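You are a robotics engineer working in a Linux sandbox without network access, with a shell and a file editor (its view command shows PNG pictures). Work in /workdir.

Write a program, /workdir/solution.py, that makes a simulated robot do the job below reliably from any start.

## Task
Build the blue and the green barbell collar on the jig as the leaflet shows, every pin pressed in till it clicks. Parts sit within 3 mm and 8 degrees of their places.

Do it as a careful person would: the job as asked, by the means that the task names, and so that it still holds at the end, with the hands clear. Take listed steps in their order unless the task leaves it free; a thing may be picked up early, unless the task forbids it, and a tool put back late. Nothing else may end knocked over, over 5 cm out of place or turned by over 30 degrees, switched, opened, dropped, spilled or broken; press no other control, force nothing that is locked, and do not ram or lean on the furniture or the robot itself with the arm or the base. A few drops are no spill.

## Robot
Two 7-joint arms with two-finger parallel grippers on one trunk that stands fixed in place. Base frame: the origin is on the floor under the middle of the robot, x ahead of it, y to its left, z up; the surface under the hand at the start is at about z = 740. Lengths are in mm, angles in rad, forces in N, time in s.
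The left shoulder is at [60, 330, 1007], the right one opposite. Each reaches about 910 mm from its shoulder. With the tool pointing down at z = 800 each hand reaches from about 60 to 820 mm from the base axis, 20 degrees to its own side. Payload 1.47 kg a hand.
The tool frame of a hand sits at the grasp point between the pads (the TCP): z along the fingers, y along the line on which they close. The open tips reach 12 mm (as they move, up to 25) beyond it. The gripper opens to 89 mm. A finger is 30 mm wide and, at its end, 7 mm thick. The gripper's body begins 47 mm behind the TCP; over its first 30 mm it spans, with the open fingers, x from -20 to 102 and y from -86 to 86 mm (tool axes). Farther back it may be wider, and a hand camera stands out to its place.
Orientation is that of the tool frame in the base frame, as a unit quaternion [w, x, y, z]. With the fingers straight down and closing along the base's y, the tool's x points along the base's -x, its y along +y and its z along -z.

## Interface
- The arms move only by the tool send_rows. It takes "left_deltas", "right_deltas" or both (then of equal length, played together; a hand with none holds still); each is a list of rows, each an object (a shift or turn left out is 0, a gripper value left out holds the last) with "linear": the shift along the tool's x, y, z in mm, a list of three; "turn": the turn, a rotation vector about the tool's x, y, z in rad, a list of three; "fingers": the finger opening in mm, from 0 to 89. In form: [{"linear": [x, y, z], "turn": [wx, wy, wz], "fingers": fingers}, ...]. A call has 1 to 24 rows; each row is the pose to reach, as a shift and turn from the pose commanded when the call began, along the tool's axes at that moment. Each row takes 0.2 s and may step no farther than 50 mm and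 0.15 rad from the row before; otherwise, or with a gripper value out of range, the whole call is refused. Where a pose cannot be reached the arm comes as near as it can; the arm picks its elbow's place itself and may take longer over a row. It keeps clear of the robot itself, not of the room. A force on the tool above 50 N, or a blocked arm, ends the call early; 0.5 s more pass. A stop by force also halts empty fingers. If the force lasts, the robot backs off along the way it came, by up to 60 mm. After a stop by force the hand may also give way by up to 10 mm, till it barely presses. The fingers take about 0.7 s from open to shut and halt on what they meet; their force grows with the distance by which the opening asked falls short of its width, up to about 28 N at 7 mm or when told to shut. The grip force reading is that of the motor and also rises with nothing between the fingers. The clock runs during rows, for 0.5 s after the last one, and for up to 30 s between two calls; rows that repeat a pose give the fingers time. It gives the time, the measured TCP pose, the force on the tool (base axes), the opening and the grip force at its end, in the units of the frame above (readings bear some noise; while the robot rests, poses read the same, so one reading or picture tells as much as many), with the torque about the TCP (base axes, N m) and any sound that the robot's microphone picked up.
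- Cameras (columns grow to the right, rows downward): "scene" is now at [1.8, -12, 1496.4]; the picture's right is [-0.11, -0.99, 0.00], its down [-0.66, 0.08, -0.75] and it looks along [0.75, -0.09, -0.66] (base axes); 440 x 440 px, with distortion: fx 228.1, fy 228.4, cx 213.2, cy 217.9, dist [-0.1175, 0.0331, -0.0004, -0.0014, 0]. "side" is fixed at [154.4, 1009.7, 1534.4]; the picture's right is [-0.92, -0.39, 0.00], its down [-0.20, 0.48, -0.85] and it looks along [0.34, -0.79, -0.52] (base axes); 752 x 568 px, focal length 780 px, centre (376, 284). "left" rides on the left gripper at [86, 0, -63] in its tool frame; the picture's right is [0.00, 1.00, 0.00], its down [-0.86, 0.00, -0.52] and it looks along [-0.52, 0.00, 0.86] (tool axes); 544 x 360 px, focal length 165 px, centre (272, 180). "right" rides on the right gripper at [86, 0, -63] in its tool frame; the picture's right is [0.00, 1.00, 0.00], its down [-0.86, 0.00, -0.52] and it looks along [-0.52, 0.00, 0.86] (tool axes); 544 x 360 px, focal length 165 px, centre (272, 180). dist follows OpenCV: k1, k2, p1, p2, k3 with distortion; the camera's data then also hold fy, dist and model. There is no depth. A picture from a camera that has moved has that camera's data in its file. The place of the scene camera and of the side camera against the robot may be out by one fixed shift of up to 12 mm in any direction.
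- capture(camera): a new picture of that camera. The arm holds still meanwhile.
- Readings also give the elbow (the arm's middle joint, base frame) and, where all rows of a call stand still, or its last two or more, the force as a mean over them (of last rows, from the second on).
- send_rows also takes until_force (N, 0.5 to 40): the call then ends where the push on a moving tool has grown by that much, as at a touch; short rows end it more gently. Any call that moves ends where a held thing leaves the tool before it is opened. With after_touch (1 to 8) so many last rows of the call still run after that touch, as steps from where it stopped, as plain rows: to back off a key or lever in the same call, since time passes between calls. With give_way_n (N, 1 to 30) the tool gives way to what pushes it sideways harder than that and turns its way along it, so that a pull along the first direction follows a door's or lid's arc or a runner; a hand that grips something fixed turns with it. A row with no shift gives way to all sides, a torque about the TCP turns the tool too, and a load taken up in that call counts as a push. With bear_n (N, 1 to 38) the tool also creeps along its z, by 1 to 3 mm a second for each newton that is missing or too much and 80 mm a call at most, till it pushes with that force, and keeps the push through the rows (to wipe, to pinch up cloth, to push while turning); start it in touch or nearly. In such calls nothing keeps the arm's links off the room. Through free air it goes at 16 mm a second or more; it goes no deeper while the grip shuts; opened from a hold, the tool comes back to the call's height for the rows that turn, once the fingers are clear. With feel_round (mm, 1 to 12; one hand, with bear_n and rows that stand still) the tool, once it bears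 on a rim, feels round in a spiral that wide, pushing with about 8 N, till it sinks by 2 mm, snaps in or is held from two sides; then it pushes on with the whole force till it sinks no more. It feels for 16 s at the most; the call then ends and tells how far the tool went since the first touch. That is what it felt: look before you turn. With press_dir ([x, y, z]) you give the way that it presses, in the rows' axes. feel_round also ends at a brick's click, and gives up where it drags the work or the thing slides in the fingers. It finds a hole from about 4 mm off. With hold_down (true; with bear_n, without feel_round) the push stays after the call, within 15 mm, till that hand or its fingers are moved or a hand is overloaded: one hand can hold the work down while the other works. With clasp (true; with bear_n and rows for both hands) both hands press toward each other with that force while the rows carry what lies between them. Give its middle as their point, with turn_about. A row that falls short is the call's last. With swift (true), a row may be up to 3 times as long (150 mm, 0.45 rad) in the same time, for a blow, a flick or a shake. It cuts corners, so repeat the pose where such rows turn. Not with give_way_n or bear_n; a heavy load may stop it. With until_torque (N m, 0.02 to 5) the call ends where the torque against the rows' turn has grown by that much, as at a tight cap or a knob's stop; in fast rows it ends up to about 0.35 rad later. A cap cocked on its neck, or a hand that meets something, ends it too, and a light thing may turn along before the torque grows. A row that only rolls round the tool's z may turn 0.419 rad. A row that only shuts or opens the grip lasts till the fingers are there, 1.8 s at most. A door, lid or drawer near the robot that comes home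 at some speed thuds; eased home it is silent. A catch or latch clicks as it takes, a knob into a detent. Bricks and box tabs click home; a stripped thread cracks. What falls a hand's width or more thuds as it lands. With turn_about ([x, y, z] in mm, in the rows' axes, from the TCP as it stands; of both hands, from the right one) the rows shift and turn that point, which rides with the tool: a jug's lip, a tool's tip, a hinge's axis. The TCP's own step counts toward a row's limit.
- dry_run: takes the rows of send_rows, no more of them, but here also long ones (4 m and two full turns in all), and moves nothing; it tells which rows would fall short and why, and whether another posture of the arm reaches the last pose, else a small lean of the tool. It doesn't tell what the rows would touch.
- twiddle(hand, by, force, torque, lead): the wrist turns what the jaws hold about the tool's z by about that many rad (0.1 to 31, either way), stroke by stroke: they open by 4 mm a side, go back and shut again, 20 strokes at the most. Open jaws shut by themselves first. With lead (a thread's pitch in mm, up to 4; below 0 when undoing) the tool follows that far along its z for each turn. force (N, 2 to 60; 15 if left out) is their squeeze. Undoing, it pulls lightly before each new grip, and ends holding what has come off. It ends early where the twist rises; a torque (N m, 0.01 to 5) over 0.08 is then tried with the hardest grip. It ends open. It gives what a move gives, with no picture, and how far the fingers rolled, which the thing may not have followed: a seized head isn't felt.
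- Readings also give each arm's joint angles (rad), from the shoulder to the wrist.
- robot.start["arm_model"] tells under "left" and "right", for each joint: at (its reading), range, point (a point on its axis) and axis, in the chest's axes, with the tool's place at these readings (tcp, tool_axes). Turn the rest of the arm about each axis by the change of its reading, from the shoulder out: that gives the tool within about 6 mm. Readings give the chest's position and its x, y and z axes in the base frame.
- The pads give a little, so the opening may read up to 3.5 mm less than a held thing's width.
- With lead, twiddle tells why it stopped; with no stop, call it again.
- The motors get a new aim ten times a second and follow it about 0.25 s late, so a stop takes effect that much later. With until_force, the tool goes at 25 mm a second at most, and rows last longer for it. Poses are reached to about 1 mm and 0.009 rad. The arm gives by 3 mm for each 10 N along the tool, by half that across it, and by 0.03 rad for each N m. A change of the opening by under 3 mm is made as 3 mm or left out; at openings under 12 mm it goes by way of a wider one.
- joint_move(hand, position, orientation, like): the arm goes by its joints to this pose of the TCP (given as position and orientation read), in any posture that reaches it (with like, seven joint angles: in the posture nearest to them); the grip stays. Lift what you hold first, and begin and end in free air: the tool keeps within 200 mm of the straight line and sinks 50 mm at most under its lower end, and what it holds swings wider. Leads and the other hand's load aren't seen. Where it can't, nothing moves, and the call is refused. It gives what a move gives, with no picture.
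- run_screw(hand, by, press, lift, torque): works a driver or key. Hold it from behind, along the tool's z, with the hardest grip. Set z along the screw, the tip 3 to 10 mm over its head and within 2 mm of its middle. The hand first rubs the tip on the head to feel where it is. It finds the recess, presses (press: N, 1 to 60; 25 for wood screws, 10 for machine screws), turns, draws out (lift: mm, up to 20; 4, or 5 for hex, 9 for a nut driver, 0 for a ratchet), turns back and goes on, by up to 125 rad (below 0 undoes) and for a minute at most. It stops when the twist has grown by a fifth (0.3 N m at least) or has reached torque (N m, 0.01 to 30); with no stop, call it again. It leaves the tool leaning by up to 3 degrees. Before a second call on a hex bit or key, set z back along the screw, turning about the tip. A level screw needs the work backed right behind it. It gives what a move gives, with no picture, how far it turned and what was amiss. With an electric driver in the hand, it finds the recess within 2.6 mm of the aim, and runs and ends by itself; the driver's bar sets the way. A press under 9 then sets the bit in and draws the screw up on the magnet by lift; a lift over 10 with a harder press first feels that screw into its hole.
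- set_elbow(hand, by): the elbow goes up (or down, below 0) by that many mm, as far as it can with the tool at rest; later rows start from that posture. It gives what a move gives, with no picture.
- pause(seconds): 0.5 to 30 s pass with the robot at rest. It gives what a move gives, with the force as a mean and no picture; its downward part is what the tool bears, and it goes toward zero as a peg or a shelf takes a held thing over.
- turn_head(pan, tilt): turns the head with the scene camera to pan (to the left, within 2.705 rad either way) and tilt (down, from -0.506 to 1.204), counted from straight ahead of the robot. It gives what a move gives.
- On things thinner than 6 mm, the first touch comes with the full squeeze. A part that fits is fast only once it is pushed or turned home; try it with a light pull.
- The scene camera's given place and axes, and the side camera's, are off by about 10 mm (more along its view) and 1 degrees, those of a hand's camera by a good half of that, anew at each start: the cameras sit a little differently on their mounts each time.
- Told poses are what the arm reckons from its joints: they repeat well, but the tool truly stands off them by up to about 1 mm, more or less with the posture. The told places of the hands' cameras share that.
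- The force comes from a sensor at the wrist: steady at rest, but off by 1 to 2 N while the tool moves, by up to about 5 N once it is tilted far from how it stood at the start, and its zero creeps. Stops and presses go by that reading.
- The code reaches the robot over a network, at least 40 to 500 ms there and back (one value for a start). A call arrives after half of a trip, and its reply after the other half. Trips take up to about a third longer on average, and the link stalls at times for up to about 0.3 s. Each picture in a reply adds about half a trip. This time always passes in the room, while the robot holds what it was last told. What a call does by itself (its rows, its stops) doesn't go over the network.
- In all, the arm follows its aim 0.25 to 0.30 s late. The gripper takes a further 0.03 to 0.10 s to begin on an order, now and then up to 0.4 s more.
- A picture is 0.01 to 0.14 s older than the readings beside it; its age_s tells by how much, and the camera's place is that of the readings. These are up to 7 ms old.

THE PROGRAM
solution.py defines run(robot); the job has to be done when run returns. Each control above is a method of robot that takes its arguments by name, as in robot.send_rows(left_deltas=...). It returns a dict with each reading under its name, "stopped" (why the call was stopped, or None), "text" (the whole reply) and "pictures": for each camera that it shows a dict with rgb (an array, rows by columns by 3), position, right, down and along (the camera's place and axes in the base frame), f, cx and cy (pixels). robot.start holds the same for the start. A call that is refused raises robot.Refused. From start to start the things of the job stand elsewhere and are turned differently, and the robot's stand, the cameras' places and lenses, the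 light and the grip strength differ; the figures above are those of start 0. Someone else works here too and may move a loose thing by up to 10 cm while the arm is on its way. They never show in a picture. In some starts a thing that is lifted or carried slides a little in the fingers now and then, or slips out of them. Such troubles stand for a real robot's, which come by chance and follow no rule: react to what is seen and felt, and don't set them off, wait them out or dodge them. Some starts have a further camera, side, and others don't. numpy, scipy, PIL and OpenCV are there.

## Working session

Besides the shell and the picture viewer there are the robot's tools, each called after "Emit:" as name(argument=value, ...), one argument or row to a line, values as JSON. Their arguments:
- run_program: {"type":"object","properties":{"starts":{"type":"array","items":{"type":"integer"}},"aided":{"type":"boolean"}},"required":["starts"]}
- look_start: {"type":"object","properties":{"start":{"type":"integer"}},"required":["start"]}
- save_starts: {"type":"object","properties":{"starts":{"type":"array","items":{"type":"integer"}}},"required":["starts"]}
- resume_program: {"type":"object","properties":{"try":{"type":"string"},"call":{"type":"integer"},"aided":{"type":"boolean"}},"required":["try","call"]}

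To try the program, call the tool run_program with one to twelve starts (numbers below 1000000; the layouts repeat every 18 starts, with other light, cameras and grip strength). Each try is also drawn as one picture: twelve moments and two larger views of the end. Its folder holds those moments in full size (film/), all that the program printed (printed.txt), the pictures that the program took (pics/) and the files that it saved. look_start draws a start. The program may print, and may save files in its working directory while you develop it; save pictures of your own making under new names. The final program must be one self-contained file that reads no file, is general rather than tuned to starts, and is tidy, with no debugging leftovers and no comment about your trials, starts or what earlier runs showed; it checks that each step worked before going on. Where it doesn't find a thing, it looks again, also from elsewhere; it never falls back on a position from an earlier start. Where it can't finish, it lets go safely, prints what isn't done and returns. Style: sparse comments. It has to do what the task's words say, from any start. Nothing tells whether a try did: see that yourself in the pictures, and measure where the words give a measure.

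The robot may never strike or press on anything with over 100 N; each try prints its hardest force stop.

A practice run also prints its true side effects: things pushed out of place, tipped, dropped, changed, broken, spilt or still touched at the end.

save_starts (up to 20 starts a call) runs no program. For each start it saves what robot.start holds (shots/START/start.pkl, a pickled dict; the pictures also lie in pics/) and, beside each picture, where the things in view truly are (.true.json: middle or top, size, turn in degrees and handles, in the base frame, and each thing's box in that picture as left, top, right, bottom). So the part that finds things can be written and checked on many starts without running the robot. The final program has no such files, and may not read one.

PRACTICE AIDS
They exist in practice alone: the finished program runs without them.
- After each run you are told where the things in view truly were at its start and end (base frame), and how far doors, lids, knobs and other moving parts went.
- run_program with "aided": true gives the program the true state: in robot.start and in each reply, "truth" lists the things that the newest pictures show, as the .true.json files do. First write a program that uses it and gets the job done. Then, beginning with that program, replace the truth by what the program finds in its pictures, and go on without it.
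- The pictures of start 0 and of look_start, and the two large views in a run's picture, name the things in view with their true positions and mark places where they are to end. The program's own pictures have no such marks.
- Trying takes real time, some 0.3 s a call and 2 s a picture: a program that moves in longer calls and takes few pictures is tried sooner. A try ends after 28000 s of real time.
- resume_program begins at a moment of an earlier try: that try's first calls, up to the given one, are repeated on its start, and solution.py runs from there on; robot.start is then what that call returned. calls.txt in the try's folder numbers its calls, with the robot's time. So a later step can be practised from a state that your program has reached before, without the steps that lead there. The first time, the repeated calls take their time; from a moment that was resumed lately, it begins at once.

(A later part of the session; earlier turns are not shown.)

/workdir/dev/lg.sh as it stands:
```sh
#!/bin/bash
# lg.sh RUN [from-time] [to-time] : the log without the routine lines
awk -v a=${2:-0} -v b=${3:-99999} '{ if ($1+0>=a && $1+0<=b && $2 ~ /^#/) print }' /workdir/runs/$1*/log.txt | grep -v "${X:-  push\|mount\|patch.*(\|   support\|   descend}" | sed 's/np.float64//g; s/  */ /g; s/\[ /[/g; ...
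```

View /workdir/runs/026_start35/film.png

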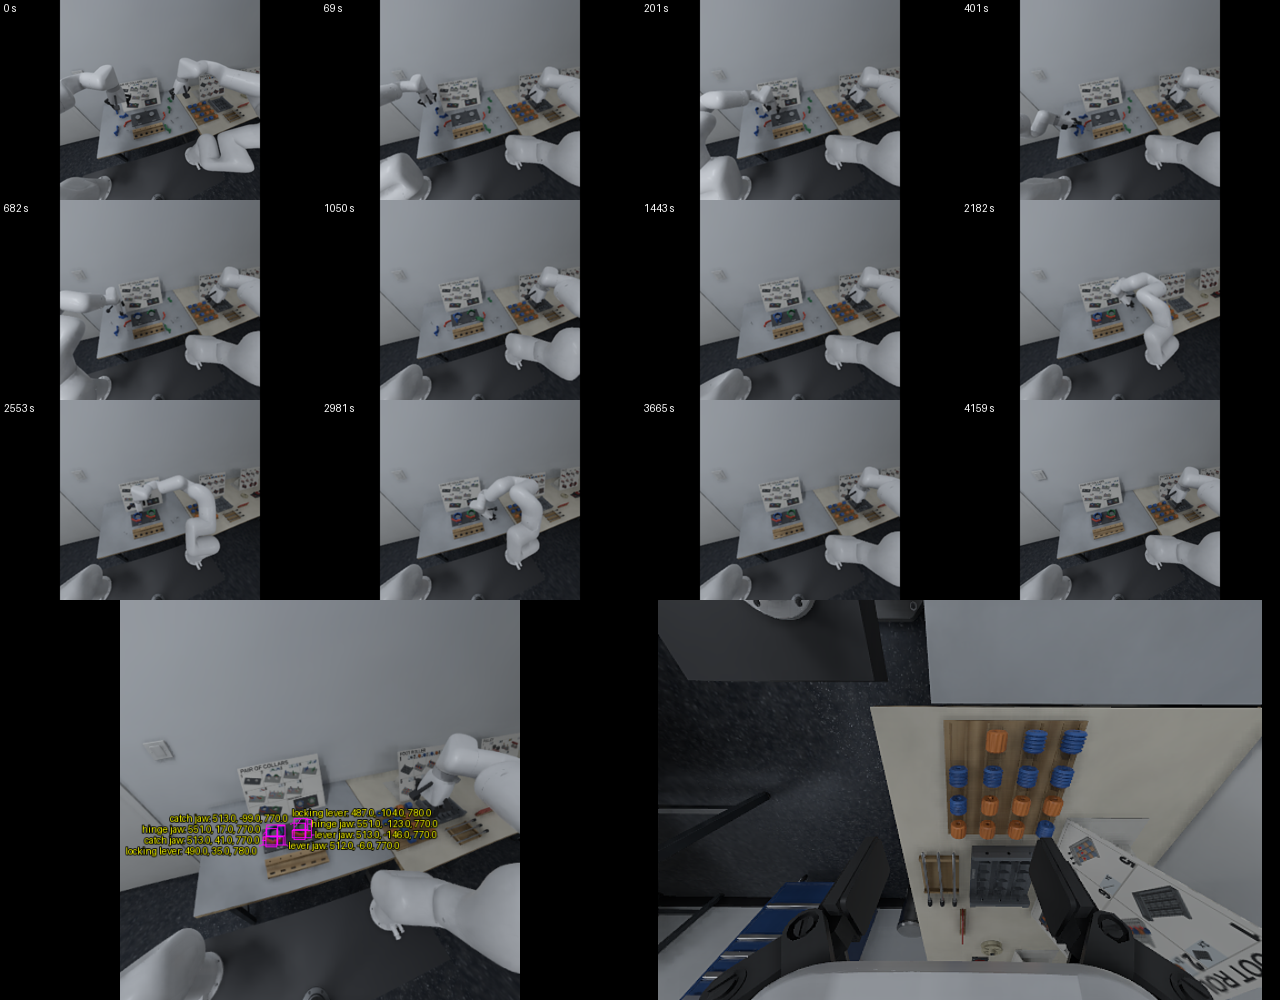

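```bash
cd /workdir; sed -n 1,150p src/b_shapes.py
```

```text
# ---------------------------------------------------------------- shapes

def polar(radius, degrees):
    return radius * np.stack([np.cos(rad(degrees)), np.sin(rad(degrees))], -1)


def bearing(vector):
    return np.degrees(np.arctan2(vector[1], vector[0]))


def arc(centre, radius, start, end, count):
    return centre + polar(radius, np.linspace(start, end, count))


def disc(centre, radius):
    return arc(centre, radius, 0, 360, 49 if radius > 15 else 25)[:-1]


def box(x0, x1, y0, y1):
    return np.array([(x0, y0), (x1, y0), (x1, y1), (x0, y1)], float)


def spun(outline, degrees):
    return np.array(outline, float) @ turn(rad(degrees) * Z)[:2, :2].T


def capsule(start, end, radius):
    way = bearing(np.subtract(end, start))
    return np.vstack([arc(end, radius, way - 90, way + 90, 9), arc(start, radius, way + 90, way + 270, 9)])


def prism(outline, low, high, top=None):
    """The lower and the upper rim of an upright prism or frustum, anticlockwise."""
    way = 1 if cv2.contourArea(np.float32(outline), True) > 0 else -1
    return tuple(np.c_[rim[::way], np.full(len(rim), z)]
                 for rim, z in ((outline, low), (outline if top is None else top, high)))


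class Solid:
    """A shape made of prisms, with marks (outlines of holes) on their upper faces."""
    CELL = 0.3

    def __init__(self, prisms, marks=(), step=1.5, grain=1.2):
        corners = np.vstack([rim for rims in prisms for rim in rims])
        self.low, self.high = corners.min(0), corners.max(0)
        self.levels = np.unique(corners[:, 2])
        width, depth = ((self.high - self.low)[:2] / self.CELL).astype(int) + 5
        self.slabs = np.zeros((len(self.levels) + 1, depth, width), np.uint8)
        for rims in prisms:
            slim = min(rims, key=lambda rim: np.ptp(rim[:, 0]))
            outline = np.int32(np.round(((slim - self.low)[:, :2] / self.CELL + 2) * 16))
            for k in np.nonzero((self.levels > rims[0][0, 2]) & (self.levels <= rims[1][0, 2]))[0]:
                cv2.fillPoly(self.slabs[k], [outline], 1, shift=4)
        cells = lattice(*[np.linspace(a + .1, b - .1, int((b - a) / grain) + 2) for a, b in zip(self.low, self.high)])
        cells = cells[self.holds(cells)]
        buried = np.all([self.holds(cells + way * grain) for way in (X, Y, Z, -X, -Y, -Z)], 0)
        self.middle, self.skin = cells.mean(0), cells[~buried]
        self.radius = norm(corners - self.middle, axis=1).max()
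        self.hull = corners[ConvexHull(corners).vertices]
        edges = [edge for rims in prisms for edge in self.prism_edges(*rims, step)]
        for outline, z in marks:
            points, runs, _ = self.along_rim(prism(outline, z, z)[0], step)
            edges.append((points, runs, 0 * runs + Z, 0 * runs + Z, np.ones(len(runs), bool)))
        self.points, self.runs, self.face_a, self.face_b, self.sharp = map(np.concatenate, zip(*edges))

    def holds(self, points):
        cell = np.rint((points[..., :2] - self.low[:2]) / self.CELL + 2).astype(int)
        return self.slabs[np.searchsorted(self.levels, points[..., 2]), cell[..., 1].clip(0, self.slabs.shape[1] - 1),
                          cell[..., 0].clip(0, self.slabs.shape[2] - 1)] > 0

    @staticmethod
    def along_rim(rim, step):
        sides = np.roll(rim, -1, 0) - rim
        ends = np.r_[0, np.cumsum(norm(sides, axis=1))]
        count = max(12, int(ends[-1] / step))
        way = (np.arange(count) + .5) / count * ends[-1]
        side = np.searchsorted(ends, way) - 1
        runs = unit(sides[side])
        return rim[side] + runs * (way - ends[side])[:, None], runs, side

    def prism_edges(self, low, top, step):
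        """Points on the exposed convex edges, each with its direction, its two faces' normals and its sharpness."""
        sides = unit(np.roll(low, -1, 0) - low)
        faces = unit(np.cross(sides, top - low))
        for rim, up in ((low, -Z), (top, Z)):
            points, runs, side = self.along_rim(rim, step)
            aside = .7 * (np.cross(runs, Z) - up)
            free = ~self.holds(points + aside) & ~self.holds(points - aside)
            yield points[free], runs[free], faces[side][free], 0 * runs[free] + up, free[free]
        count = int((top - low)[0, 2] / step)
        corner = np.repeat(np.nonzero(np.cross(np.roll(sides, 1, 0), sides)[:, 2] > 0)[0], count)
        share = (np.arange(len(corner)) % max(count, 1) + .5) / max(count, 1)
        runs, before, after = (top - low)[corner], faces[corner - 1], faces[corner]
        points = low[corner] + runs * share[:, None]
        free = ~self.holds(points + .7 * before) & ~self.holds(points + .7 * after)
        yield points[free], unit(runs[free]), before[free], after[free], np.sum(before * after, 1)[free] < .6

    def rests(self):
        """The ways in which it can lie on the level 0, the usual one first."""
        planes, poses = ConvexHull(self.hull).equations, []
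        heights = -planes[:, 3] - planes[:, :3] @ self.middle
        for k in np.argsort(heights + 99 * (planes[:, 2] > -.99)):
            down = planes[k, :3]
            foot = self.middle + down * heights[k]
            if (planes[:, :3] @ foot + planes[:, 3]).max() < .02 and all(pose[2, :3] @ down > -.93 for pose in poses):
                poses.append(shift(-planes[k, 3] * Z) @ turn(swing(down, -Z)))
        return poses

    def edges_from(self, eye):
        """Creases and outlines that face the eye, and points just clear of them."""
        front_a, front_b = (np.sum(face * (eye - self.points), 1) > 0 for face in (self.face_a, self.face_b))
        keep = (front_a != front_b) | (self.sharp & front_a)
        points = self.points[keep]
        return points, self.runs[keep], points + .7 * unit(self.face_a[keep] + self.face_b[keep])


# Collar parts share one frame: its origin is the foot of the jig's boss, x points right and y away.
BORE, RIM, HALF, TOP = 29.05, 38.86, 19.5, 39.5
KNUCKLES = polar(41.93, np.array([150, 30]))
POST, EYE = np.array([-16.75, -46]), np.array([16.75, -46])
HANDLE = np.array([(-26.3, -45.5), (-36, -38.8), (-47.8, -25), (-57.25, -18.2)])
SLOTS = {'hinge jaw': 90, 'catch jaw': 206.8, 'lever jaw': 333.2}
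BOSS_TOP, PLATE, PITCH = 19.5, 10, 46
PIN_LENGTH, HEAD, PAD_HEIGHT = 42, 9, 40


def jaw_wall(start, end, slot, cuts=()):
    """Outline of a jaw's wall between two bearings, cut back around the given knuckles."""
    rays = arc(0, 1, start, end, 100)
    outer = np.full(len(rays), RIM)
    for knuckle in cuts:
        depth = (rays @ knuckle) ** 2 - knuckle @ knuckle + 9.3 ** 2
        outer = np.where(depth > 0, np.minimum(outer, rays @ knuckle - np.sqrt(abs(depth))), outer)
    groove = [(10.56, 27.06), (10.56, 29.07), (4.82, 29.07), (6.62, 33.98)]
    groove = spun([(-x, y) for x, y in groove] + groove[::-1], slot - 90)
    return np.vstack([rays * outer[:, None], arc(0, BORE, end, slot + 21.3, 14)[:-1], groove,
                      arc(0, BORE, slot - 21.3, start, 14)[1:]])


def hinge_jaw():
    walls = [prism(jaw_wall(31.2, 148.8, 90), 0, HALF), prism(jaw_wall(31.2, 148.8, 90, KNUCKLES), HALF, TOP)]
    return Solid(walls + [prism(disc(k, 8.4), 0, HALF) for k in KNUCKLES], [(disc(k, 3.1), HALF) for k in KNUCKLES])


def side_jaw(with_post):
    mirror = np.array([1 if with_post else -1, 1])
    lug = np.vstack([arc(POST, 8.4, 160.3, 340.3, 13), POST + spun([(-14, 8.9), (-14, -8.9)], 250.3)])
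    span = (151.2, 264.8, SLOTS['catch jaw'])
```

```bash
cd /workdir; for f in $(grep -l "close lever" runs/*/log.txt); do echo "== $f"; grep "close lever\|collar lever of" $f | sed 's/np.float64//g; s/  */ /g' | awk '/close lever/{if(!s){print p}; s=1} s{print} {p=$0}' | cut -c1-110; done; echo; for f in runs/02[1-6]*/log.txt; do grep "collar lever of" $f | tail -2 | sed 's/.*\[ *\([-0-9.]*\) *\([-0-9.]*\) *\([-0-9.]*\) *\]$/\3/' | tr '\n' ' '; done
```

```text
== runs/026_start13/log.txt
2821 #2041 collar lever of the green collar 0.79 4.56 [-1.8 0.7 0.8] [-0.7 0.7 2.6]
2830 #2048 close lever [ 8.6 -3.7 -0. ] 4.46
2841 #2058 collar lever of the green collar 0.78 3.16 [ 0.5 -0.1 0.8] [-0.7 0.9 -2.6]
2850 #2066 close lever [ 1.3 -3. -0. ] -0.39
2861 #2076 collar lever of the green collar 0.78 2.6 [ 0.3 -0.1 0.9] [-0.7 1. -2. ]
2870 #2084 close lever [ 2.3 -2.6 -0. ] 0.78
2882 #2094 collar lever of the green collar 0.77 1.57 [-0.5 0.3 0.8] [-0.7 1.2 -0.3]
== runs/026_start14/log.txt
3177 #2166 collar lever of the green collar 0.88 4.48 [-1.4 -0.4 0.9] [-0.5 -0.1 3.6]
3189 #2175 close lever [ 7.4 -3.4 -0. ] 1.43
3200 #2185 collar lever of the green collar 0.89 2.13 [-0.4 -0.3 0.6] [-0.4 -0.1 2.1]
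== runs/026_start35/log.txt
4061 #2582 collar lever of the green collar 0.77 2.84 [-0.8 0.6 0.8] [-0.7 0.7 1.7]
4071 #2589 close lever [ 6. -4.2 -0. ] 4.59
4084 #2599 collar lever of the green collar 0.79 5.95 [-2.3 0.4 0.9] [-0.7 0.7 3.8]
4095 #2607 close lever [ 8.8 -4.4 -0. ] 3.12
4108 #2617 collar lever of the green collar 0.83 5.39 [-2.3 0.3 0.6] [-0.7 0.9 3.3]
4118 #2624 close lever [ 8.7 -3.9 -0. ] 7.58
4130 #2634 collar lever of the green collar 0.81 7.91 [-3.1 0.6 0.7] [-0.7 0.8 5.3]
4140 #2641 close lever [11.5 -3.8 -0. ] 7.51
4152 #2651 collar lever of the green collar 0.82 7.3 [-2.9 0.3 0.5] [-0.7 0.9 4.9]

-0.1 0.6 0.3 -0.6 0.1 0.3 -0.8 -0.2 0.7 -0.8 0.3 -0.1 0.3 -0.5 1.3 -0.4 -0. -0.4 0.3 -0.1 0.1 0.4 0. 0.8 0.9 0.6 0.8 0.4 0.3 0.1 0.9 0.4 -2. -0.3 3.6 2.1 0.3 1.2 -0.7 0.4 0.2 -6.2 -0.8 -0. 0.5 0.6 0.2 1.4 0.4 0.1 5.3 4.9 
```

```bash
cd /workdir; sed -n 150,222p src/b_shapes.py; cat dev/resume.py
```

```text
    span = (151.2, 264.8, SLOTS['catch jaw'])
    prisms = [prism(jaw_wall(*span, KNUCKLES[:1]) * mirror, 0, 20.4), prism(jaw_wall(*span) * mirror, 20.4, TOP),
              prism(disc(KNUCKLES[0] * mirror, 8.4), 20.4, TOP), prism(lug * mirror, 0, 19.3)]
    marks = [(disc(KNUCKLES[0] * mirror, 3.1), TOP)]
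    if with_post:
        prisms += [prism(disc(POST, 4.05), 19.3, 35.9), prism(disc(POST, 4.05), 35.9, 37.7, disc(POST, 2.6))]
    else:
        marks.append((disc(EYE, 3.1), 19.3))
    return Solid(prisms, marks)


def locking_lever():
    notch = np.vstack([arc(POST, 9.5, 119.5, 423.5, 30), arc(POST, 4.45, 1.5, -178.5, 12)]) - (0, .9)
    bars = [capsule(EYE, (-7.9, -50.35), 4.57)] + [capsule(a, b, 4.56) for a, b in zip(HANDLE, HANDLE[1:])]
    return Solid([prism(outline, 0, HALF) for outline in [disc(EYE, 8.5), notch] + bars], [(disc(EYE, 3.05), HALF)])


def hinge_pin():
    """The origin lies under the head."""
    tip = HEAD - PIN_LENGTH
    return Solid([prism(disc(0, 5.9), 0, HEAD), prism(disc(0, 2.85), tip + 4, 0),
                  prism(disc(0, 1.4), tip, tip + 4, disc(0, 2.85))], step=1.0, grain=0.8)


def rubber_pad():
    """The origin lies at the foot of the plate's back, y points to the dovetail."""
    prisms = []
    for full, slim in ((box(-10, 10, -3, 0), box(-7.8, 7.8, -3, 0)),
                       (np.array([(-4.3, 0), (4.3, 0), (6, 5), (-6, 5)]),
                        np.array([(-2.6, 0), (2.6, 0), (4, 4.5), (-4, 4.5)]))):
        prisms += [prism(slim, 0, 2.2, full), prism(full, 2.2, 37.8), prism(full, 37.8, PAD_HEIGHT, slim)]
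    return Solid(prisms, step=1.2, grain=0.9)


def jig_plate():
    prisms = [prism(box(-140, 140, -78, 62), -9.4, -1.2)]
    for boss in ((-70, 0), (70, 0)):
        prisms += [prism(disc(boss, 25.05), -1.2, 17.3), prism(disc(boss, 25.05), 17.3, BOSS_TOP, disc(boss, 23.1))]
    return Solid(prisms, [(disc(screw, 3.55), .5) for screw in lattice((-131, 131), (-69, 53))], 3, 2)


def pad_rack():
    holes = [(disc(((k - 2.5) * PITCH, 48.2), 3.6), 34.9) for k in range(6)]
    return Solid([prism(box(-138, 138, -13.7, 34.3), 0, 15.9), prism(box(-138, 138, 34.3, 62.1), 0, 34.9)], holes, 3, 2)


def leaflet_board(height):
    """The leaflet up to that height, with the frames printed in its lowest row."""
    frames = [box(-203, 0, 10, 97), box(0, 203, 10, 97), box(32, 170, 14, 82)]
    return Solid([prism(box(-212, 212, 3, height), -3, 0)], [(outline, 0) for outline in frames], 6, 3)


SOLIDS = {'jig': jig_plate(), 'rack': pad_rack(), 'leaflet': leaflet_board(308), 'leaflet row': leaflet_board(97),
          'hinge jaw': hinge_jaw(), 'catch jaw': side_jaw(True), 'lever jaw': side_jaw(False),
          'lever': locking_lever(), 'pin': hinge_pin(), 'pad': rubber_pad()}


class Thing:
    def __init__(self, kind, colour, pose):
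        self.kind, self.colour, self.pose, self.solid = kind, colour, pose, SOLIDS[kind]

    @property
    def middle(self):
        return moved(self.pose, self.solid.middle)

    def offset(self, pose):
        """How far any part of it is from where it would be in that pose."""
        return norm(moved(self.pose, self.solid.hull) - moved(pose, self.solid.hull), axis=1).max()

    def overlap(self, others):
        """The share of its skin that lies within the other things."""
        skin = moved(self.pose, self.solid.skin)
        return sum(other.solid.holds(moved(inv(other.pose), skin)).mean() for other in others if other is not self)
_path, _k = open('/workdir/dev/resume.txt').read().split(); _k = int(_k)
_st = pickle.loads(pickle.load(open(_path + '/states.pkl', 'rb'))[_k])
class _Robot:
    def __init__(s, robot): s.robot, s.start = robot, _st['start']
    def __getattr__(s, name): return getattr(s.robot, name)
def _prepare(self):
    _starts.append(_st['start']); self.link.readings, self.link.count = _st['readings'], _st['count']; _shots.extend([None, None])
    for a, v in zip(self.arms, _st['arms']): a.mount, a.offset, a.bias, a.skews = v
    b = self.bench = Bench(_st['jig']); b.rack.pose = _st['rack']; b.leaflet = _st['leaflet'] and Thing(*_st['leaflet']); b.loose = [Thing(*t) for t in _st['loose']]; b.hints.update(_st['hints'])
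_lt = list_tasks
def list_tasks(jig):
    tasks = _lt(jig)
    for t, (thing, done) in zip(tasks, _st['tasks']):
        t.thing, t.done = thing and Thing(*thing), done
        if thing: _builders[-1].bench.fitted.append(t.thing)
    return tasks
_se, _cs, _sp = Builder.search, Builder.check_seats, Builder.step
def _fresh(self): return self.link.count == _st['count']
def _search(self, task, round_):
    if not (_fresh(self) and _k >= 8 and self.task is None): _se(self, task, round_)
def _check(self):
    if not (_fresh(self) and _k >= 8): _cs(self)
def _step2(self, task, clearing=False): return False if clearing and _k >= 0 else _sp(self, task, clearing)
Builder.prepare, Builder.search, Builder.check_seats, Builder.step = _prepare, _search, _check, _step2
_run2 = run
def run(robot): _run2(_Robot(robot))
```

```bash
cd /workdir; X="  push\|mount\|   support\|glints\| pin \[\|worth\|inspect\|probe\|   >" W=150 dev/lg.sh 026_start25 1270 2700 | head -90
```

```text
1274 #917 INJECT pin of the blue lever jaw 0.78 [43.7 -10.5 92.9]
1277 #919 SETBACK injected
1312 #945 SWEEP right 12.52 [-131.5 -34.7 0.] lean 0.0
1330 #957 descend [-0.2 -0.3 -1.5]
1338 #961 swept 136.0 -0.15 S66
1382 #994 PLAN pin of the blue lever jaw right 6.63 False opening 27.8 lean 24.0 24.0
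1389 #998 relocate pin 0.73 158 [763.4 -13.7 745.5] S72
1394 #1002 descend [0.1 0.4 -1.3]
1397 #1004 grip pin gap 11.5 width 11.8 miss [0.1 0.5 -1.2] [-0.4 0.9 0.4]
1398 #1005 deliver right 6.63 False None [531.8 -266.5 746.]
1406 #1011 put down [1. -1.1 0.1] [1. 0. 0.1] S73
1421 #1025 PLAN pin of the blue lever jaw right 0.85 True opening 27.8 lean 28.0 56.0
1430 #1030 relocate pin 0.64 115 [536.3 -265.6 745.5] S76
1439 #1037 descend [0. -0.4 -1.1]
1441 #1039 grip pin gap 11.8 width 11.8 miss [0. -0.1 -0.3] [0.3 0.2 2.]
1442 #1040 deliver right 0.35 True None [696. 30.3 789.5]
1453 #1046 base [-0.1 -0.1 0.3] [-0.2 0.1 0.2]
1470 #1060 touch [0.8 0. 16.4]
1489 #1074 pressed 0.25 1
1489 #1074 TASK 11 pin of the green lever real 1543 rss 354
1542 #1107 PLAN pin of the green lever left 1.0 True opening 27.8 lean 47.0 37.0
1550 #1112 relocate pin 0.77 150 [469.2 183.6 745.5] S85
1550 #1112 patch red [643.2 -29.9 755.] None
1560 #1120 descend [0.2 -0. -1.8]
1563 #1122 grip pin gap 11.8 width 11.8 miss [-0.1 0.5 -1.7] [-1. -0.6 -0.3]
1564 #1124 bring in [80. 0. 0.]
1574 #1128 INJECT pin of the green lever 0.88 [50.3 -74.1 98.2]
1578 #1130 SETBACK injected
1616 #1158 PLAN pin of the green lever right 1.35 True opening 27.8 lean 28.0 56.0
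1627 #1164 relocate pin 0.54 114 [619.2 -170.2 745.5] S89
1637 #1172 descend [-0.1 -0.1 -1.2]
1639 #1174 grip pin gap 11.5 width 11.8 miss [0.1 -0.3 -1.] [-0.1 0.4 0.7]
1640 #1175 deliver right 0.35 True None [628.6 -89.9 788.8]
1652 #1182 base [0.3 -0.2 -0.] [-0.2 0.3 -0.2]
1673 #1199 touch [-0.2 0.1 20.7]
1694 #1216 pressed -0.47 1
1694 #1216 TASK 12 pin of the green catch jaw real 1724 rss 354
1720 #1235 SWEEP right 10.66 [-0.5 -132. 0.] lean 0.0
1734 #1244 descend [0.3 -0.1 -1.6]
1738 #1247 swept 132.0 82.79 S97
1749 #1254 SWEEP left 12.69 [0.9 240. 0.] lean 0.0
1766 #1265 descend [0. 0. -1.7]
1779 #1270 swept 240.0 0.01 S98
1822 #1300 SWEEP left 11.03 [1.1 288. 0.] lean 0.0
1830 #1305 SETBACK the fingers met something on the way down
1904 #1349 PLAN pin of the green catch jaw left 11.11 False opening 21.7 lean 35.0 35.0
1918 #1356 relocate pin 0.64 155 [836.4 239.3 745.5] S111
1927 #1363 descend [0.3 0.1 -0.9]
1930 #1365 grip pin gap 5.9 width 5.7 miss [0.4 -0. -0.9] [-0.3 -0.4 -0.6]
1931 #1366 deliver left 6.96 False None [532.1 235. 746.]
1942 #1373 put down [-0.2 -0.4 -0.3] [1. 0. 0.1] S112
1960 #1388 PLAN pin of the green catch jaw left 1.35 True opening 27.8 lean 28.0 56.0
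1970 #1393 relocate pin 0.73 122 [533.4 236.1 745.5] S115
1979 #1400 descend [0.2 -1.2 -1.3]
1981 #1402 grip pin gap 11.5 width 11.8 miss [0.3 -0.8 -1.1] [-0.4 -0.5 -0.4]
1982 #1404 bring in [20. 0. 0.]
1984 #1405 deliver left 0.85 True None [695.8 -37.1 789.5]
1991 #1410 base [0.1 0.8 0.4] [-0.3 -0.1 1.4]
2017 #1427 touch [0.5 0.6 17.1]
2036 #1442 pressed -0.17 1
2036 #1442 TASK 13 pin of the green lever jaw real 2082 rss 354
2121 #1491 SWEEP left 10.92 [1.1 292. 0.] lean 0.0
2132 #1497 SETBACK the fingers met something on the way down
2165 #1520 SWEEP right 11.57 [-0.4 -104. 0.] lean 0.0
2182 #1531 descend [-0.8 -0.4 -1.4]
2187 #1534 swept 104.0 0.1 S132
2214 #1557 PLAN pin of the green lever jaw right 0.85 True opening 27.8 lean 24.0 60.0
2224 #1562 relocate pin 0.69 128 [589.8 -166.4 745.5] S137
2224 #1562 patch red [606.4 -172.5 755.] None
2226 #1564 SETBACK the fingers met something on the way down
2244 #1577 PLAN pin of the green lever jaw right 0.85 True opening 27.8 lean 28.0 56.0
2250 #1582 relocate pin 0.59 146 [590.3 -165.7 745.5] S140
2250 #1582 patch red [604.9 -129.5 755.] None
2253 #1584 SETBACK the fingers met something on the way down
2265 #1596 PLAN pin of the green lever jaw right 3.67 True opening 27.8 lean 52.0 32.0
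2273 #1601 relocate pin 0.63 150 [589.6 -166.6 745.5] S143
2273 #1601 patch red [604.2 -132.2 755.] None
2276 #1603 SETBACK the fingers met something on the way down
2385 #1676 PLAN pin of the green lever jaw right 6.56 False opening 27.8 lean 30.0 30.0
2396 #1681 relocate pin 0.64 148 [590.3 -165.7 745.5] S159
2396 #1681 patch red [604.2 -122.3 755.] None
2405 #1688 descend [0.5 -0.8 4.8]
2405 #1688 SETBACK the fingers met something on the way down
2559 #1786 PLAN pin of the green lever jaw left 7.11 False opening 27.8 lean 20.0 20.0
2566 #1790 relocate pin 0.55 146 [592.4 -164.3 745.5] S177
2566 #1790 patch red [602.2 -121.8 755.] None
2566 #1790 patch red [637.6 -176.7 755.] None
2576 #1797 descend [-0.2 -1. -0.7]
2578 #1799 grip pin gap 11.8 width 11.8 miss [-0.3 -0. 0.6] [-1.1 0. -0.9]
2579 #1800 deliver left 6.22 False None [538.4 -222.7 746.]
```

```bash
cd /workdir; grep "mount" runs/026_start29/log.txt | tail -1 | sed 's/np.float64//g; s/  */ /g'; X="  push\|mount\|   support\|worth\|inspect\|probe\|   >\|descend\|relocate\|deliver\|base\|touch" W=230 dev/lg.sh 026_start29 940 2260 | awk '{ if ($3=="pin" && $4 ~ /^\[/) {k=$4 $5; if (k!=p) print substr($0,1,110); p=k} else print }' | head -70
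```

```text
 142 #95 mount right 0.92 [ 3.8 3.7 -0.1] [575.6 48.2 749.7]
 956 #639 grip pin gap 11.6 width 11.8 miss [-0.1 -0. -0.5] [0.1 -0.3 0.3]
 958 #641 bring in [-0. -30. 0.]
 964 #645 INJECT pin of the blue catch jaw 0.2 [-259.2 15.6 97.5]
 967 #647 SETBACK injected
 967 #648 LOST pin [591.6 307. 847.2] 0.0 S37
 987 #661 glints [(0.74, ([566., 412., 744.])), (0.7, ([424., 306., 744.])), (0.53, ([474., 4., 744.])), (0.52, ([482., 166., 744.])), (0.49, ([538., 416., 744.])), (0.49, ([836., 252., 744.])), (0.46, ([478., -24., 744.])), (0.45
1002 #670 pin [565.6 412.2 743.7] [(1.16), (1.05), (0.88)] [561. 417. 745.3] S38 1
1002 #672 PLAN pin of the blue catch jaw left 0.85 True opening 27.8 lean 28.0 56.0
1025 #689 grip pin gap 11.6 width 11.8 miss [-0.1 0.2 -1.1] [0.7 0.3 0.4]
1026 #691 bring in [-20.7 -77.3 0.]
1081 #727 pressed -0.08 1
1081 #727 TASK 10 pin of the blue lever jaw real 1103 rss 353
1092 #736 pin [417.6 310.2 743.7] [(1.05), (0.95), (0.82)] [417.7 312.6 745.3] S42 1
1092 #738 PLAN pin of the blue lever jaw left 1.46 True opening 27.8 lean 32.0 52.0
1112 #752 grip pin gap 11.6 width 11.8 miss [0.2 -0.4 -1.6] [0.6 0.3 0.]
1113 #754 bring in [20. 0. 0.]
1169 #792 pressed -0.88 1
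1169 #792 TASK 11 pin of the green lever real 1218 rss 353
1184 #801 pin [349.6 78.2 743.7] [(1.26), (0.96), (0.68)] [348.6 75.9 745.3] S46 1
1194 #807 PLAN pin of the green lever right 2.67 True opening 23.8 lean 32.0 52.0
1216 #821 grip pin gap 12.0 width 11.8 miss [0.3 -0.5 1.2] [0.9 0.9 -1.6]
1221 #825 INJECT pin of the green lever 0.27 [2.9 -183.1 94.5]
1224 #827 SETBACK injected
1224 #828 LOST pin [392.4 45.9 844.2] 0.0 S49
1253 #845 glints [(0.66, ([482., 32., 744.])), (0.57, ([372., -126., 744.])), (0.45, ([458., 106., 744.])), (0.43, ([458., 152., 744.])), (0.41, ([458., 4., 744.])), (0.39, ([376., -154., 744.])), (0.38, ([458., 60., 744.])), (0.3
1269 #854 pin [505.6 -27.8 752.1] [(0.58), (0.28), (0.26)] [506. -36.2 754.] S50 2
1286 #863 pin [505.6 114.2 752.1] [(-1.1), (0.11), (-0.34)] [505.5 96.6 759.3] S52 32
1304 #872 pin [481.6 32.2 743.7] [(1.32), (1.15), (0.5)] [483.4 34.7 745.3] S53 1
1304 #874 SWEEP left 10.54 [0.6 220. 0.] lean 0.0
1332 #889 swept 220.0 -0.3 S55
1348 #900 pin [484. 246. 745.3] [(1.22), (1.08), (0.91)] [492.9 245.5 745.3] S56 1
1348 #902 PLAN pin of the green lever left 1.35 True opening 27.8 lean 28.0 56.0
1372 #917 grip pin gap 12.0 width 11.8 miss [-0.3 -0.2 -0.2] [-0.8 0.4 1.8]
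1427 #954 pressed 2.2 1
1427 #954 TASK 12 pin of the green catch jaw real 1470 rss 353
1448 #966 pin [371.6 -127.8 743.7] [(1.36), (1.07), (0.64)] [370.3 -130.3 745.3] S60 1
1448 #968 PLAN pin of the green catch jaw right 1.98 True opening 27.8 lean 47.0 37.0
1471 #982 grip pin gap 11.6 width 11.8 miss [0.5 -0.1 -1.4] [1.8 1.4 -2.2]
1472 #984 bring in [80. 0. 0.]
1528 #1022 pressed -0.73 1
1528 #1022 TASK 13 pin of the green lever jaw real 1584 rss 353
1543 #1032 pin [719.6 -169.8 743.7] [(0.64), (0.55), (0.55)] [742.6 -160. 745.3] S64 1
1558 #1042 pin [447.6 -99.8 743.7] [(0.03), (0.22), (-0.91)] [419.4 -93.1 745.3] S65 1
1650 #1110 glints [(0.54, ([722., -170., 744.])), (0.51, ([862., -162., 744.])), (0.48, ([448., -100., 744.])), (0.45, ([820., -168., 744.])), (0.45, ([750., -166., 744.])), (0.45, ([692., 242., 744.])), (0.44, ([692., 206., 744.]
1666 #1119 pin [505.6 -25.8 752.1] [(0.63), (0.32), (0.32)] [506. -36. 753.9] S68 2
1684 #1128 pin [505.6 114.2 752.1] [(-0.19), (0.16), (-1.09)] [487.3 97.4 745.3] S70 1
1780 #1196 glints [(0.54, ([722., -170., 744.])), (0.5, ([448., -100., 744.])), (0.49, ([864., -164., 744.])), (0.44, ([692., 242., 744.])), (0.44, ([692., 96., 744.])), (0.43, ([750., -166., 744.])), (0.42, ([692., 212., 744.])),
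1796 #1205 pin [507.6 -23.8 752.1] [(0.5), (0.53), (0.53)] [506.6 -35.1 753.7] S73 2
1822 #1217 pin [505.6 112.2 752.1] [(-0.07), (0.2), (0.2)] [487.5 79.9 745.3] S75 1
1840 #1227 pin [557.6 168.2 752.1] [(0.49), (0.33), (0.45)] [528.5 167. 753.6] S78 2
1858 #1236 pin [619.6 96.2 752.1] [(0.03), (-0.2), (-0.2)] [624.1 109.7 753.6] S80 2
1883 #1249 pin [721.6 -169.8 743.7] [(0.5), (0.57), (0.57)] [744.6 -158.8 745.3] S82 1
1902 #1259 pin [537.6 -57.8 752.1] [(0.63), (0.54), (0.41)] [550.6 -61. 770.5] S84 24
1919 #1268 pin [447.6 -99.8 743.7] [(0.63), (0.02), (0.27)] [429.9 -99. 745.3] S85 1
2021 #1338 glints [(0.56, ([450., -100., 744.])), (0.52, ([744., -162., 744.])), (0.41, ([746., 260., 744.])), (0.41, ([458., -14., 744.])), (0.39, ([458., 96., 744.])), (0.38, ([458., -72., 744.])), (0.37, ([694., 154., 744.])), 
2032 #1346 pin [507.6 -25.8 752.1] [(-0.01), (-0.17), (0.24)] [487. -55.3 745.3] S88 1
2050 #1355 pin [507.6 114.2 752.1] [(-0.19), (-1.11), (0.56)] [500.9 106.6 753.4] S91 2
2075 #1367 pin [605.6 -79.8 752.1] [(0.16), (0.18), (-0.19)] [622. -109.8 745.3] S93 1
2095 #1377 pin [449.6 -99.8 743.7] [(0.14), (0.1), (0.17)] [447.3 -102.1 745.3] S95 1
2112 #1388 pin [743.6 -161.8 743.7] [(0.5), (0.44), (0.44)] [750.4 -164.9 745.3] S98 1
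2131 #1397 pin [617.6 -45.8 752.1] [(0.19), (0.07), (-0.25)] [644.2 -28.9 745.3] S100 1
2158 #1410 pin [745.6 260.2 743.7] [(0.0), (-0.06), (-0.13)] [779.6 244.4 745.3] S103 1
2177 #1419 pin [457.6 -13.8 743.7] [(0.22), (0.07), (0.34)] [490. -43.6 760.1] S105 24
2193 #1427 pin [457.6 96.2 743.7] [(0.36), (0.37), (0.37)] [422.5 65.7 781.1] S106 1
2213 #1437 pin [693.6 154.2 743.7] [(0.53), (-0.0), (0.27)] [697.2 152.8 759.8] S107 24
2234 #1449 pin [691.6 242.2 743.7] [(0.13), (0.02), (-0.22)] [684.2 208.2 745.3] S108 1
2234 #1449 SKIP pin of the green lever jaw no part for it is in sight and in reach
2234 #1449 TASK 14 pad of the blue hinge jaw real 2265 rss 353
2234 #1451 PLAN pad of the blue hinge jaw left 0.0 True opening 24 lean 0.0 0.0
2256 #1464 grip pad gap 8.1 width 8 miss [0.4 0.1 -0.1] [-0.2 -1.6 1.2]
```

View /workdir/runs/026_start29/film.png

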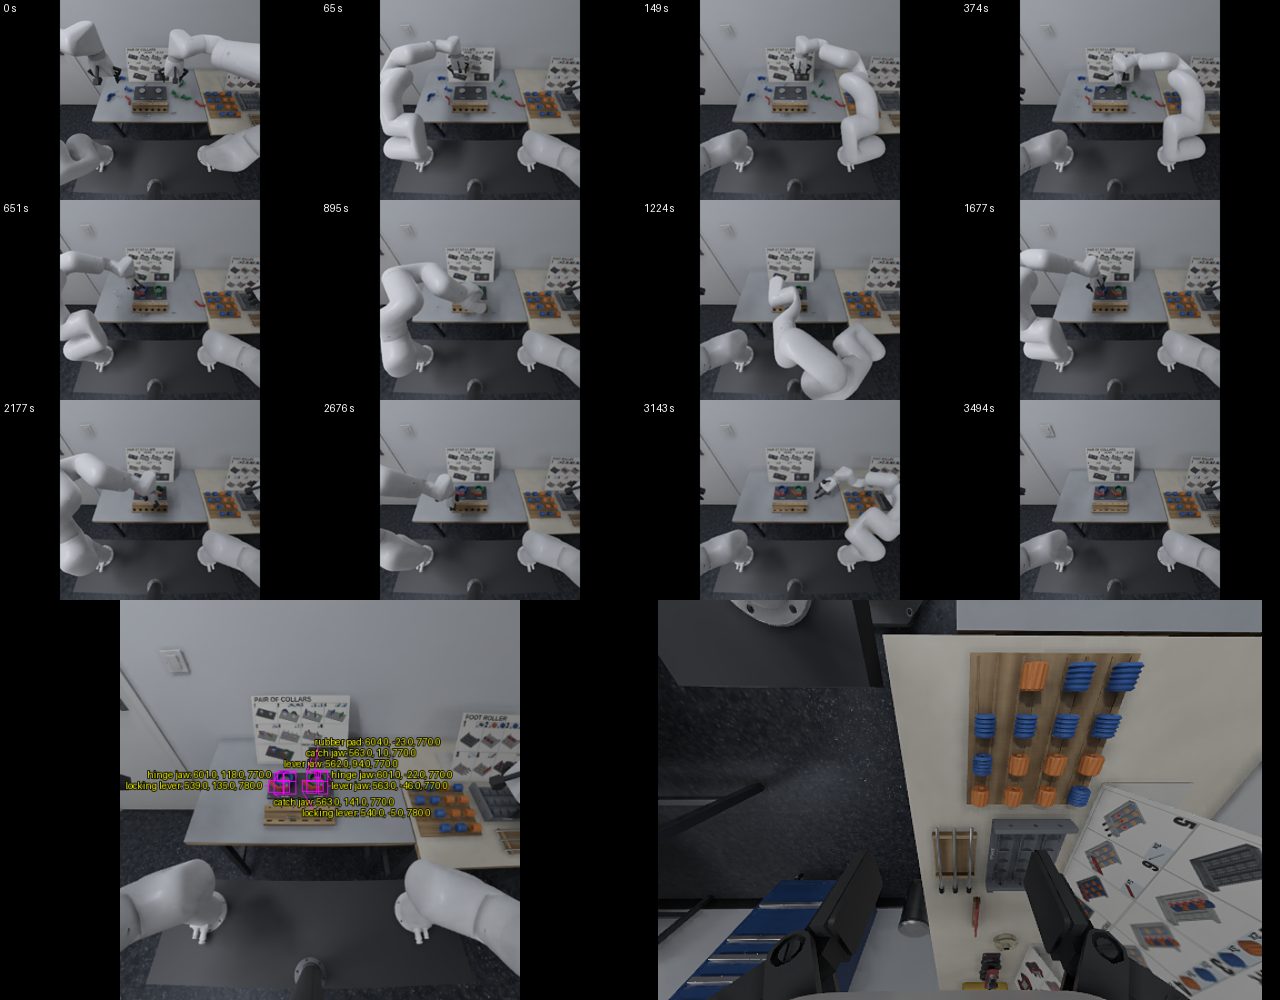

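```bash
cd /workdir; grep "mount" runs/026_start26/log.txt | tail -1 | sed 's/np.float64//g; s/  */ /g'; X="  push\|mount\|   support\|worth\|inspect\|probe\|   >\|descend\|relocate\|base\|touch\|placed\|patch\|collar" W=200 dev/lg.sh 026_start26 200 3300 | awk '{ if ($3=="pin" && $4 ~ /^\[/) {k=$4 $5; if (k!=p) print substr($0,1,100); p=k} else print }' | grep -v "jaw gap\|lever gap\|deliver" | head -75
```

```text
 162 #99 mount right 0.78 [7.8 5.4 0. ] [ 574.7 -103.7 749.6]
 228 #133 TASK -1 pin of the blue lever real 223 rss 353
 251 #146 pin [652.7 -167.7 743.6] [(0.94), (1.03), (0.87)] [657.7 -168.1 745.2] S0 1
 251 #148 PLAN pin of the blue lever right 8.26 False opening 21.7 lean 20.0 20.0
 280 #162 grip pin gap 5.7 width 5.7 miss [0.3 -0.1 0.4] [0.2 -1.3 0.1]
 281 #163 FAULTS on pins and pads
 292 #167 INJECT pin of the blue lever 0.89 [230.6 15.3 71.4]
 296 #169 SETBACK injected
 296 #170 LOST pin [589.7 -334. 821.4] 0.0 S3
 323 #184 glints [(0.7, ([473., -72., 744.])), (0.68, ([613., -322., 744.])), (0.66, ([529., -302., 744.])), (0.65, ([475., -30., 744.])), (0.57, ([479., -102., 744.])), (0.55, ([449., -430., 744.])),
 342 #194 pin [588.7 -201.7 752.] [(0.5), (0.51), (-0.02)] [597.7 -201.8 753.6] S4 2
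 428 #242 seat 0.35 [-0.3 -0.1 0.3] [-1.2 1.1 3.5]
 493 #282 seat 4.1 [-0.4 0.1 4.1] [-0.4 -0.3 -0.3]
 493 #282 SETBACK it does not go down into its place
 515 #297 seat -0.43 [-0.5 0.6 -0.4] [-0.8 -0.9 3.]
 572 #330 seat -0.1 [-0.3 0.5 -0.1] [0.1 0.8 0.1]
 600 #350 bring in [26. -15. 0.]
 620 #362 SETBACK it met something on the way down
 644 #377 seat 0.88 [-0.1 1.3 0.9] [-0.4 0.8 -0.4]
 681 #400 bring in [-7.8 -29. 0.]
 704 #414 seat 1.27 [0.3 0.2 1.3] [-0.7 0.2 -0.3]
 746 #438 bring in [15. 26. 0.]
 773 #454 seat 0.56 [-0.7 0.2 0.6] [-0.7 0.1 -1.2]
 841 #492 seat 0.24 [0.4 0.6 0.2] [-2.8 0.3 2.4]
 889 #522 seat -0.28 [0.6 0.4 -0.3] [-0.5 0.2 -0.5]
 906 #534 S32
 927 #545 S33
1026 #612 glints [(0.74, ([477., -70., 744.])), (0.7, ([495., 50., 744.])), (0.69, ([337., -46., 744.])), (0.68, ([331., 230., 744.])), (0.68, ([483., -6., 744.])), (0.66, ([613., -322., 744.])), (0.5
1026 #612 TASK 8 pin of the blue lever real 988 rss 353
1050 #623 pin [506.7 -177.7 752.] [(0.13), (-0.02), (-0.23)] [473.8 -212.3 745.2] S34 1
1070 #632 pin [476.7 -69.7 743.6] [(1.0), (0.89), (0.63)] [474. -70.4 745.2] S37 1
1070 #634 SWEEP right 10.52 [-0.6 -240. 0.] lean 0.0
1104 #650 swept 240.0 -0.2 S39
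1121 #661 pin [473.5 -301.6 745.2] [(1.21), (1.15), (0.84)] [477.7 -299.9 745.2] S40 1
1121 #663 PLAN pin of the blue lever right 5.26 False opening 27.8 lean 24.0 24.0
1147 #676 grip pin gap 11.6 width 11.8 miss [-0.2 -0.4 -1.] [-0.2 -1.3 -1.2]
1162 #684 put down [0.3 -0.3 -0.3] [1. 0. 0.1] S42
1180 #696 pin [514. -363.5 745.2] [(1.37), (1.48), (1.03)] [516.4 -365.3 745.2] S43 1
1180 #698 PLAN pin of the blue lever right 0.85 True opening 27.8 lean 28.0 56.0
1208 #713 grip pin gap 11.6 width 11.8 miss [1. -0.7 -0.2] [-0.7 0.8 -0.9]
1268 #751 pressed 1.48 1
1268 #751 TASK 9 pin of the blue catch jaw real 1236 rss 353
1280 #759 pin [494.7 50.3 743.6] [(0.95), (0.86), (0.66)] [496.9 44. 745.2] S47 1
1291 #765 PLAN pin of the blue catch jaw left 1.2 True opening 27.8 lean 47.0 37.0
1315 #779 grip pin gap 12.4 width 11.8 miss [-0.5 0.6 -0.6] [-2.5 1.5 0.5]
1323 #783 INJECT pin of the blue catch jaw 0.88 [-128.9 19.9 100.8]
1327 #785 SETBACK injected
1327 #786 LOST pin [595. 25.5 851.5] 0.0 S50
1351 #799 glints [(0.64, ([479., -114., 744.])), (0.61, ([483., -10., 744.])), (0.61, ([329., -34., 744.])), (0.59, ([653., -16., 744.])), (0.59, ([477., -190., 744.])), (0.57, ([481., -146., 744.])),
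1369 #808 pin [508.7 -39.7 752.] [(1.12), (1.12), (0.84)] [482.2 -10.7 745.2] S51 1
1381 #817 pin [482.2 -10.7 745.2] [(1.54), (1.46), (1.03)] [483.5 -10.7 745.2] S53 1
1381 #819 SWEEP left 9.82 [0.2 96. 0.] lean 0.0
1406 #832 swept 96.0 0.4 S55
1424 #843 pin [483.7 75.9 745.2] [(1.55), (1.19), (0.47)] [483.6 75.7 745.2] S56 1
1424 #845 PLAN pin of the blue catch jaw left 0.85 True opening 27.8 lean 28.0 56.0
1448 #858 grip pin gap 11.6 width 11.8 miss [-0.4 -0.9 -0.3] [-0.9 0.4 -0.4]
1516 #900 pressed -0.02 1
1516 #900 TASK 10 pin of the blue lever jaw real 1486 rss 353
1538 #911 pin [478.7 -113.7 743.6] [(0.5), (-0.11), (0.43)] [459.8 -106.6 745.2] S60 1
1554 #920 pin [652.7 -15.7 743.6] [(0.53), (0.57), (0.57)] [668.3 -21. 745.2] S62 1
1568 #929 pin [476.7 -189.7 743.6] [(0.29), (0.36), (0.36)] [504.7 -186.1 753.8] S65 1
1582 #937 pin [480.7 -145.7 743.6] [(0.46), (-0.02), (-0.02)] [458.7 -122.4 745.2] S66 1
1598 #945 pin [336.7 -45.7 743.6] [(1.35), (1.08), (0.85)] [334.1 -41.2 745.2] S68 1
1598 #947 PLAN pin of the blue lever jaw right 7.98 False opening 27.8 lean 10.0 10.0
1625 #961 grip pin gap 11.9 width 11.8 miss [0.3 0.2 -0.8] [-1.4 0.5 -1.3]
1631 #965 INJECT pin of the blue lever jaw 0.3 [-107.6 -187.1 78.5]
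1634 #967 SETBACK injected
1634 #968 LOST pin [388.9 4.2 828.2] 0.0 S71
1659 #981 glints [(0.72, ([333., 228., 744.])), (0.48, ([611., -320., 744.])), (0.47, ([359., 6., 744.])), (0.46, ([331., 200., 744.])), (0.45, ([459., -70., 744.])), (0.45, ([459., -108., 744.])), (0
1676 #990 pin [506.7 -33.7 752.] [(0.68), (-1.05), (-0.27)] [500.6 -36.7 753.6] S72 2
1696 #999 pin [506.7 -179.7 752.] [(-0.07), (0.17), (-1.44)] [491.5 -166.2 745.2] S73 1
1722 #1012 pin [330.7 230.3 743.6] [(1.16), (1.21), (0.83)] [329. 227.5 745.2] S76 1
1722 #1014 PLAN pin of the blue lever jaw left 7.45 False opening 27.8 lean 30.0 30.0
1748 #1028 grip pin gap 11.9 width 11.8 miss [-0.2 0.9 -0.5] [-0.5 0.3 -0.7]
1749 #1030 bring in [103.9 -60. 0.]
1767 #1038 put down [0.4 -0.1 -0.3] [1. 0. 0.1] S79
```

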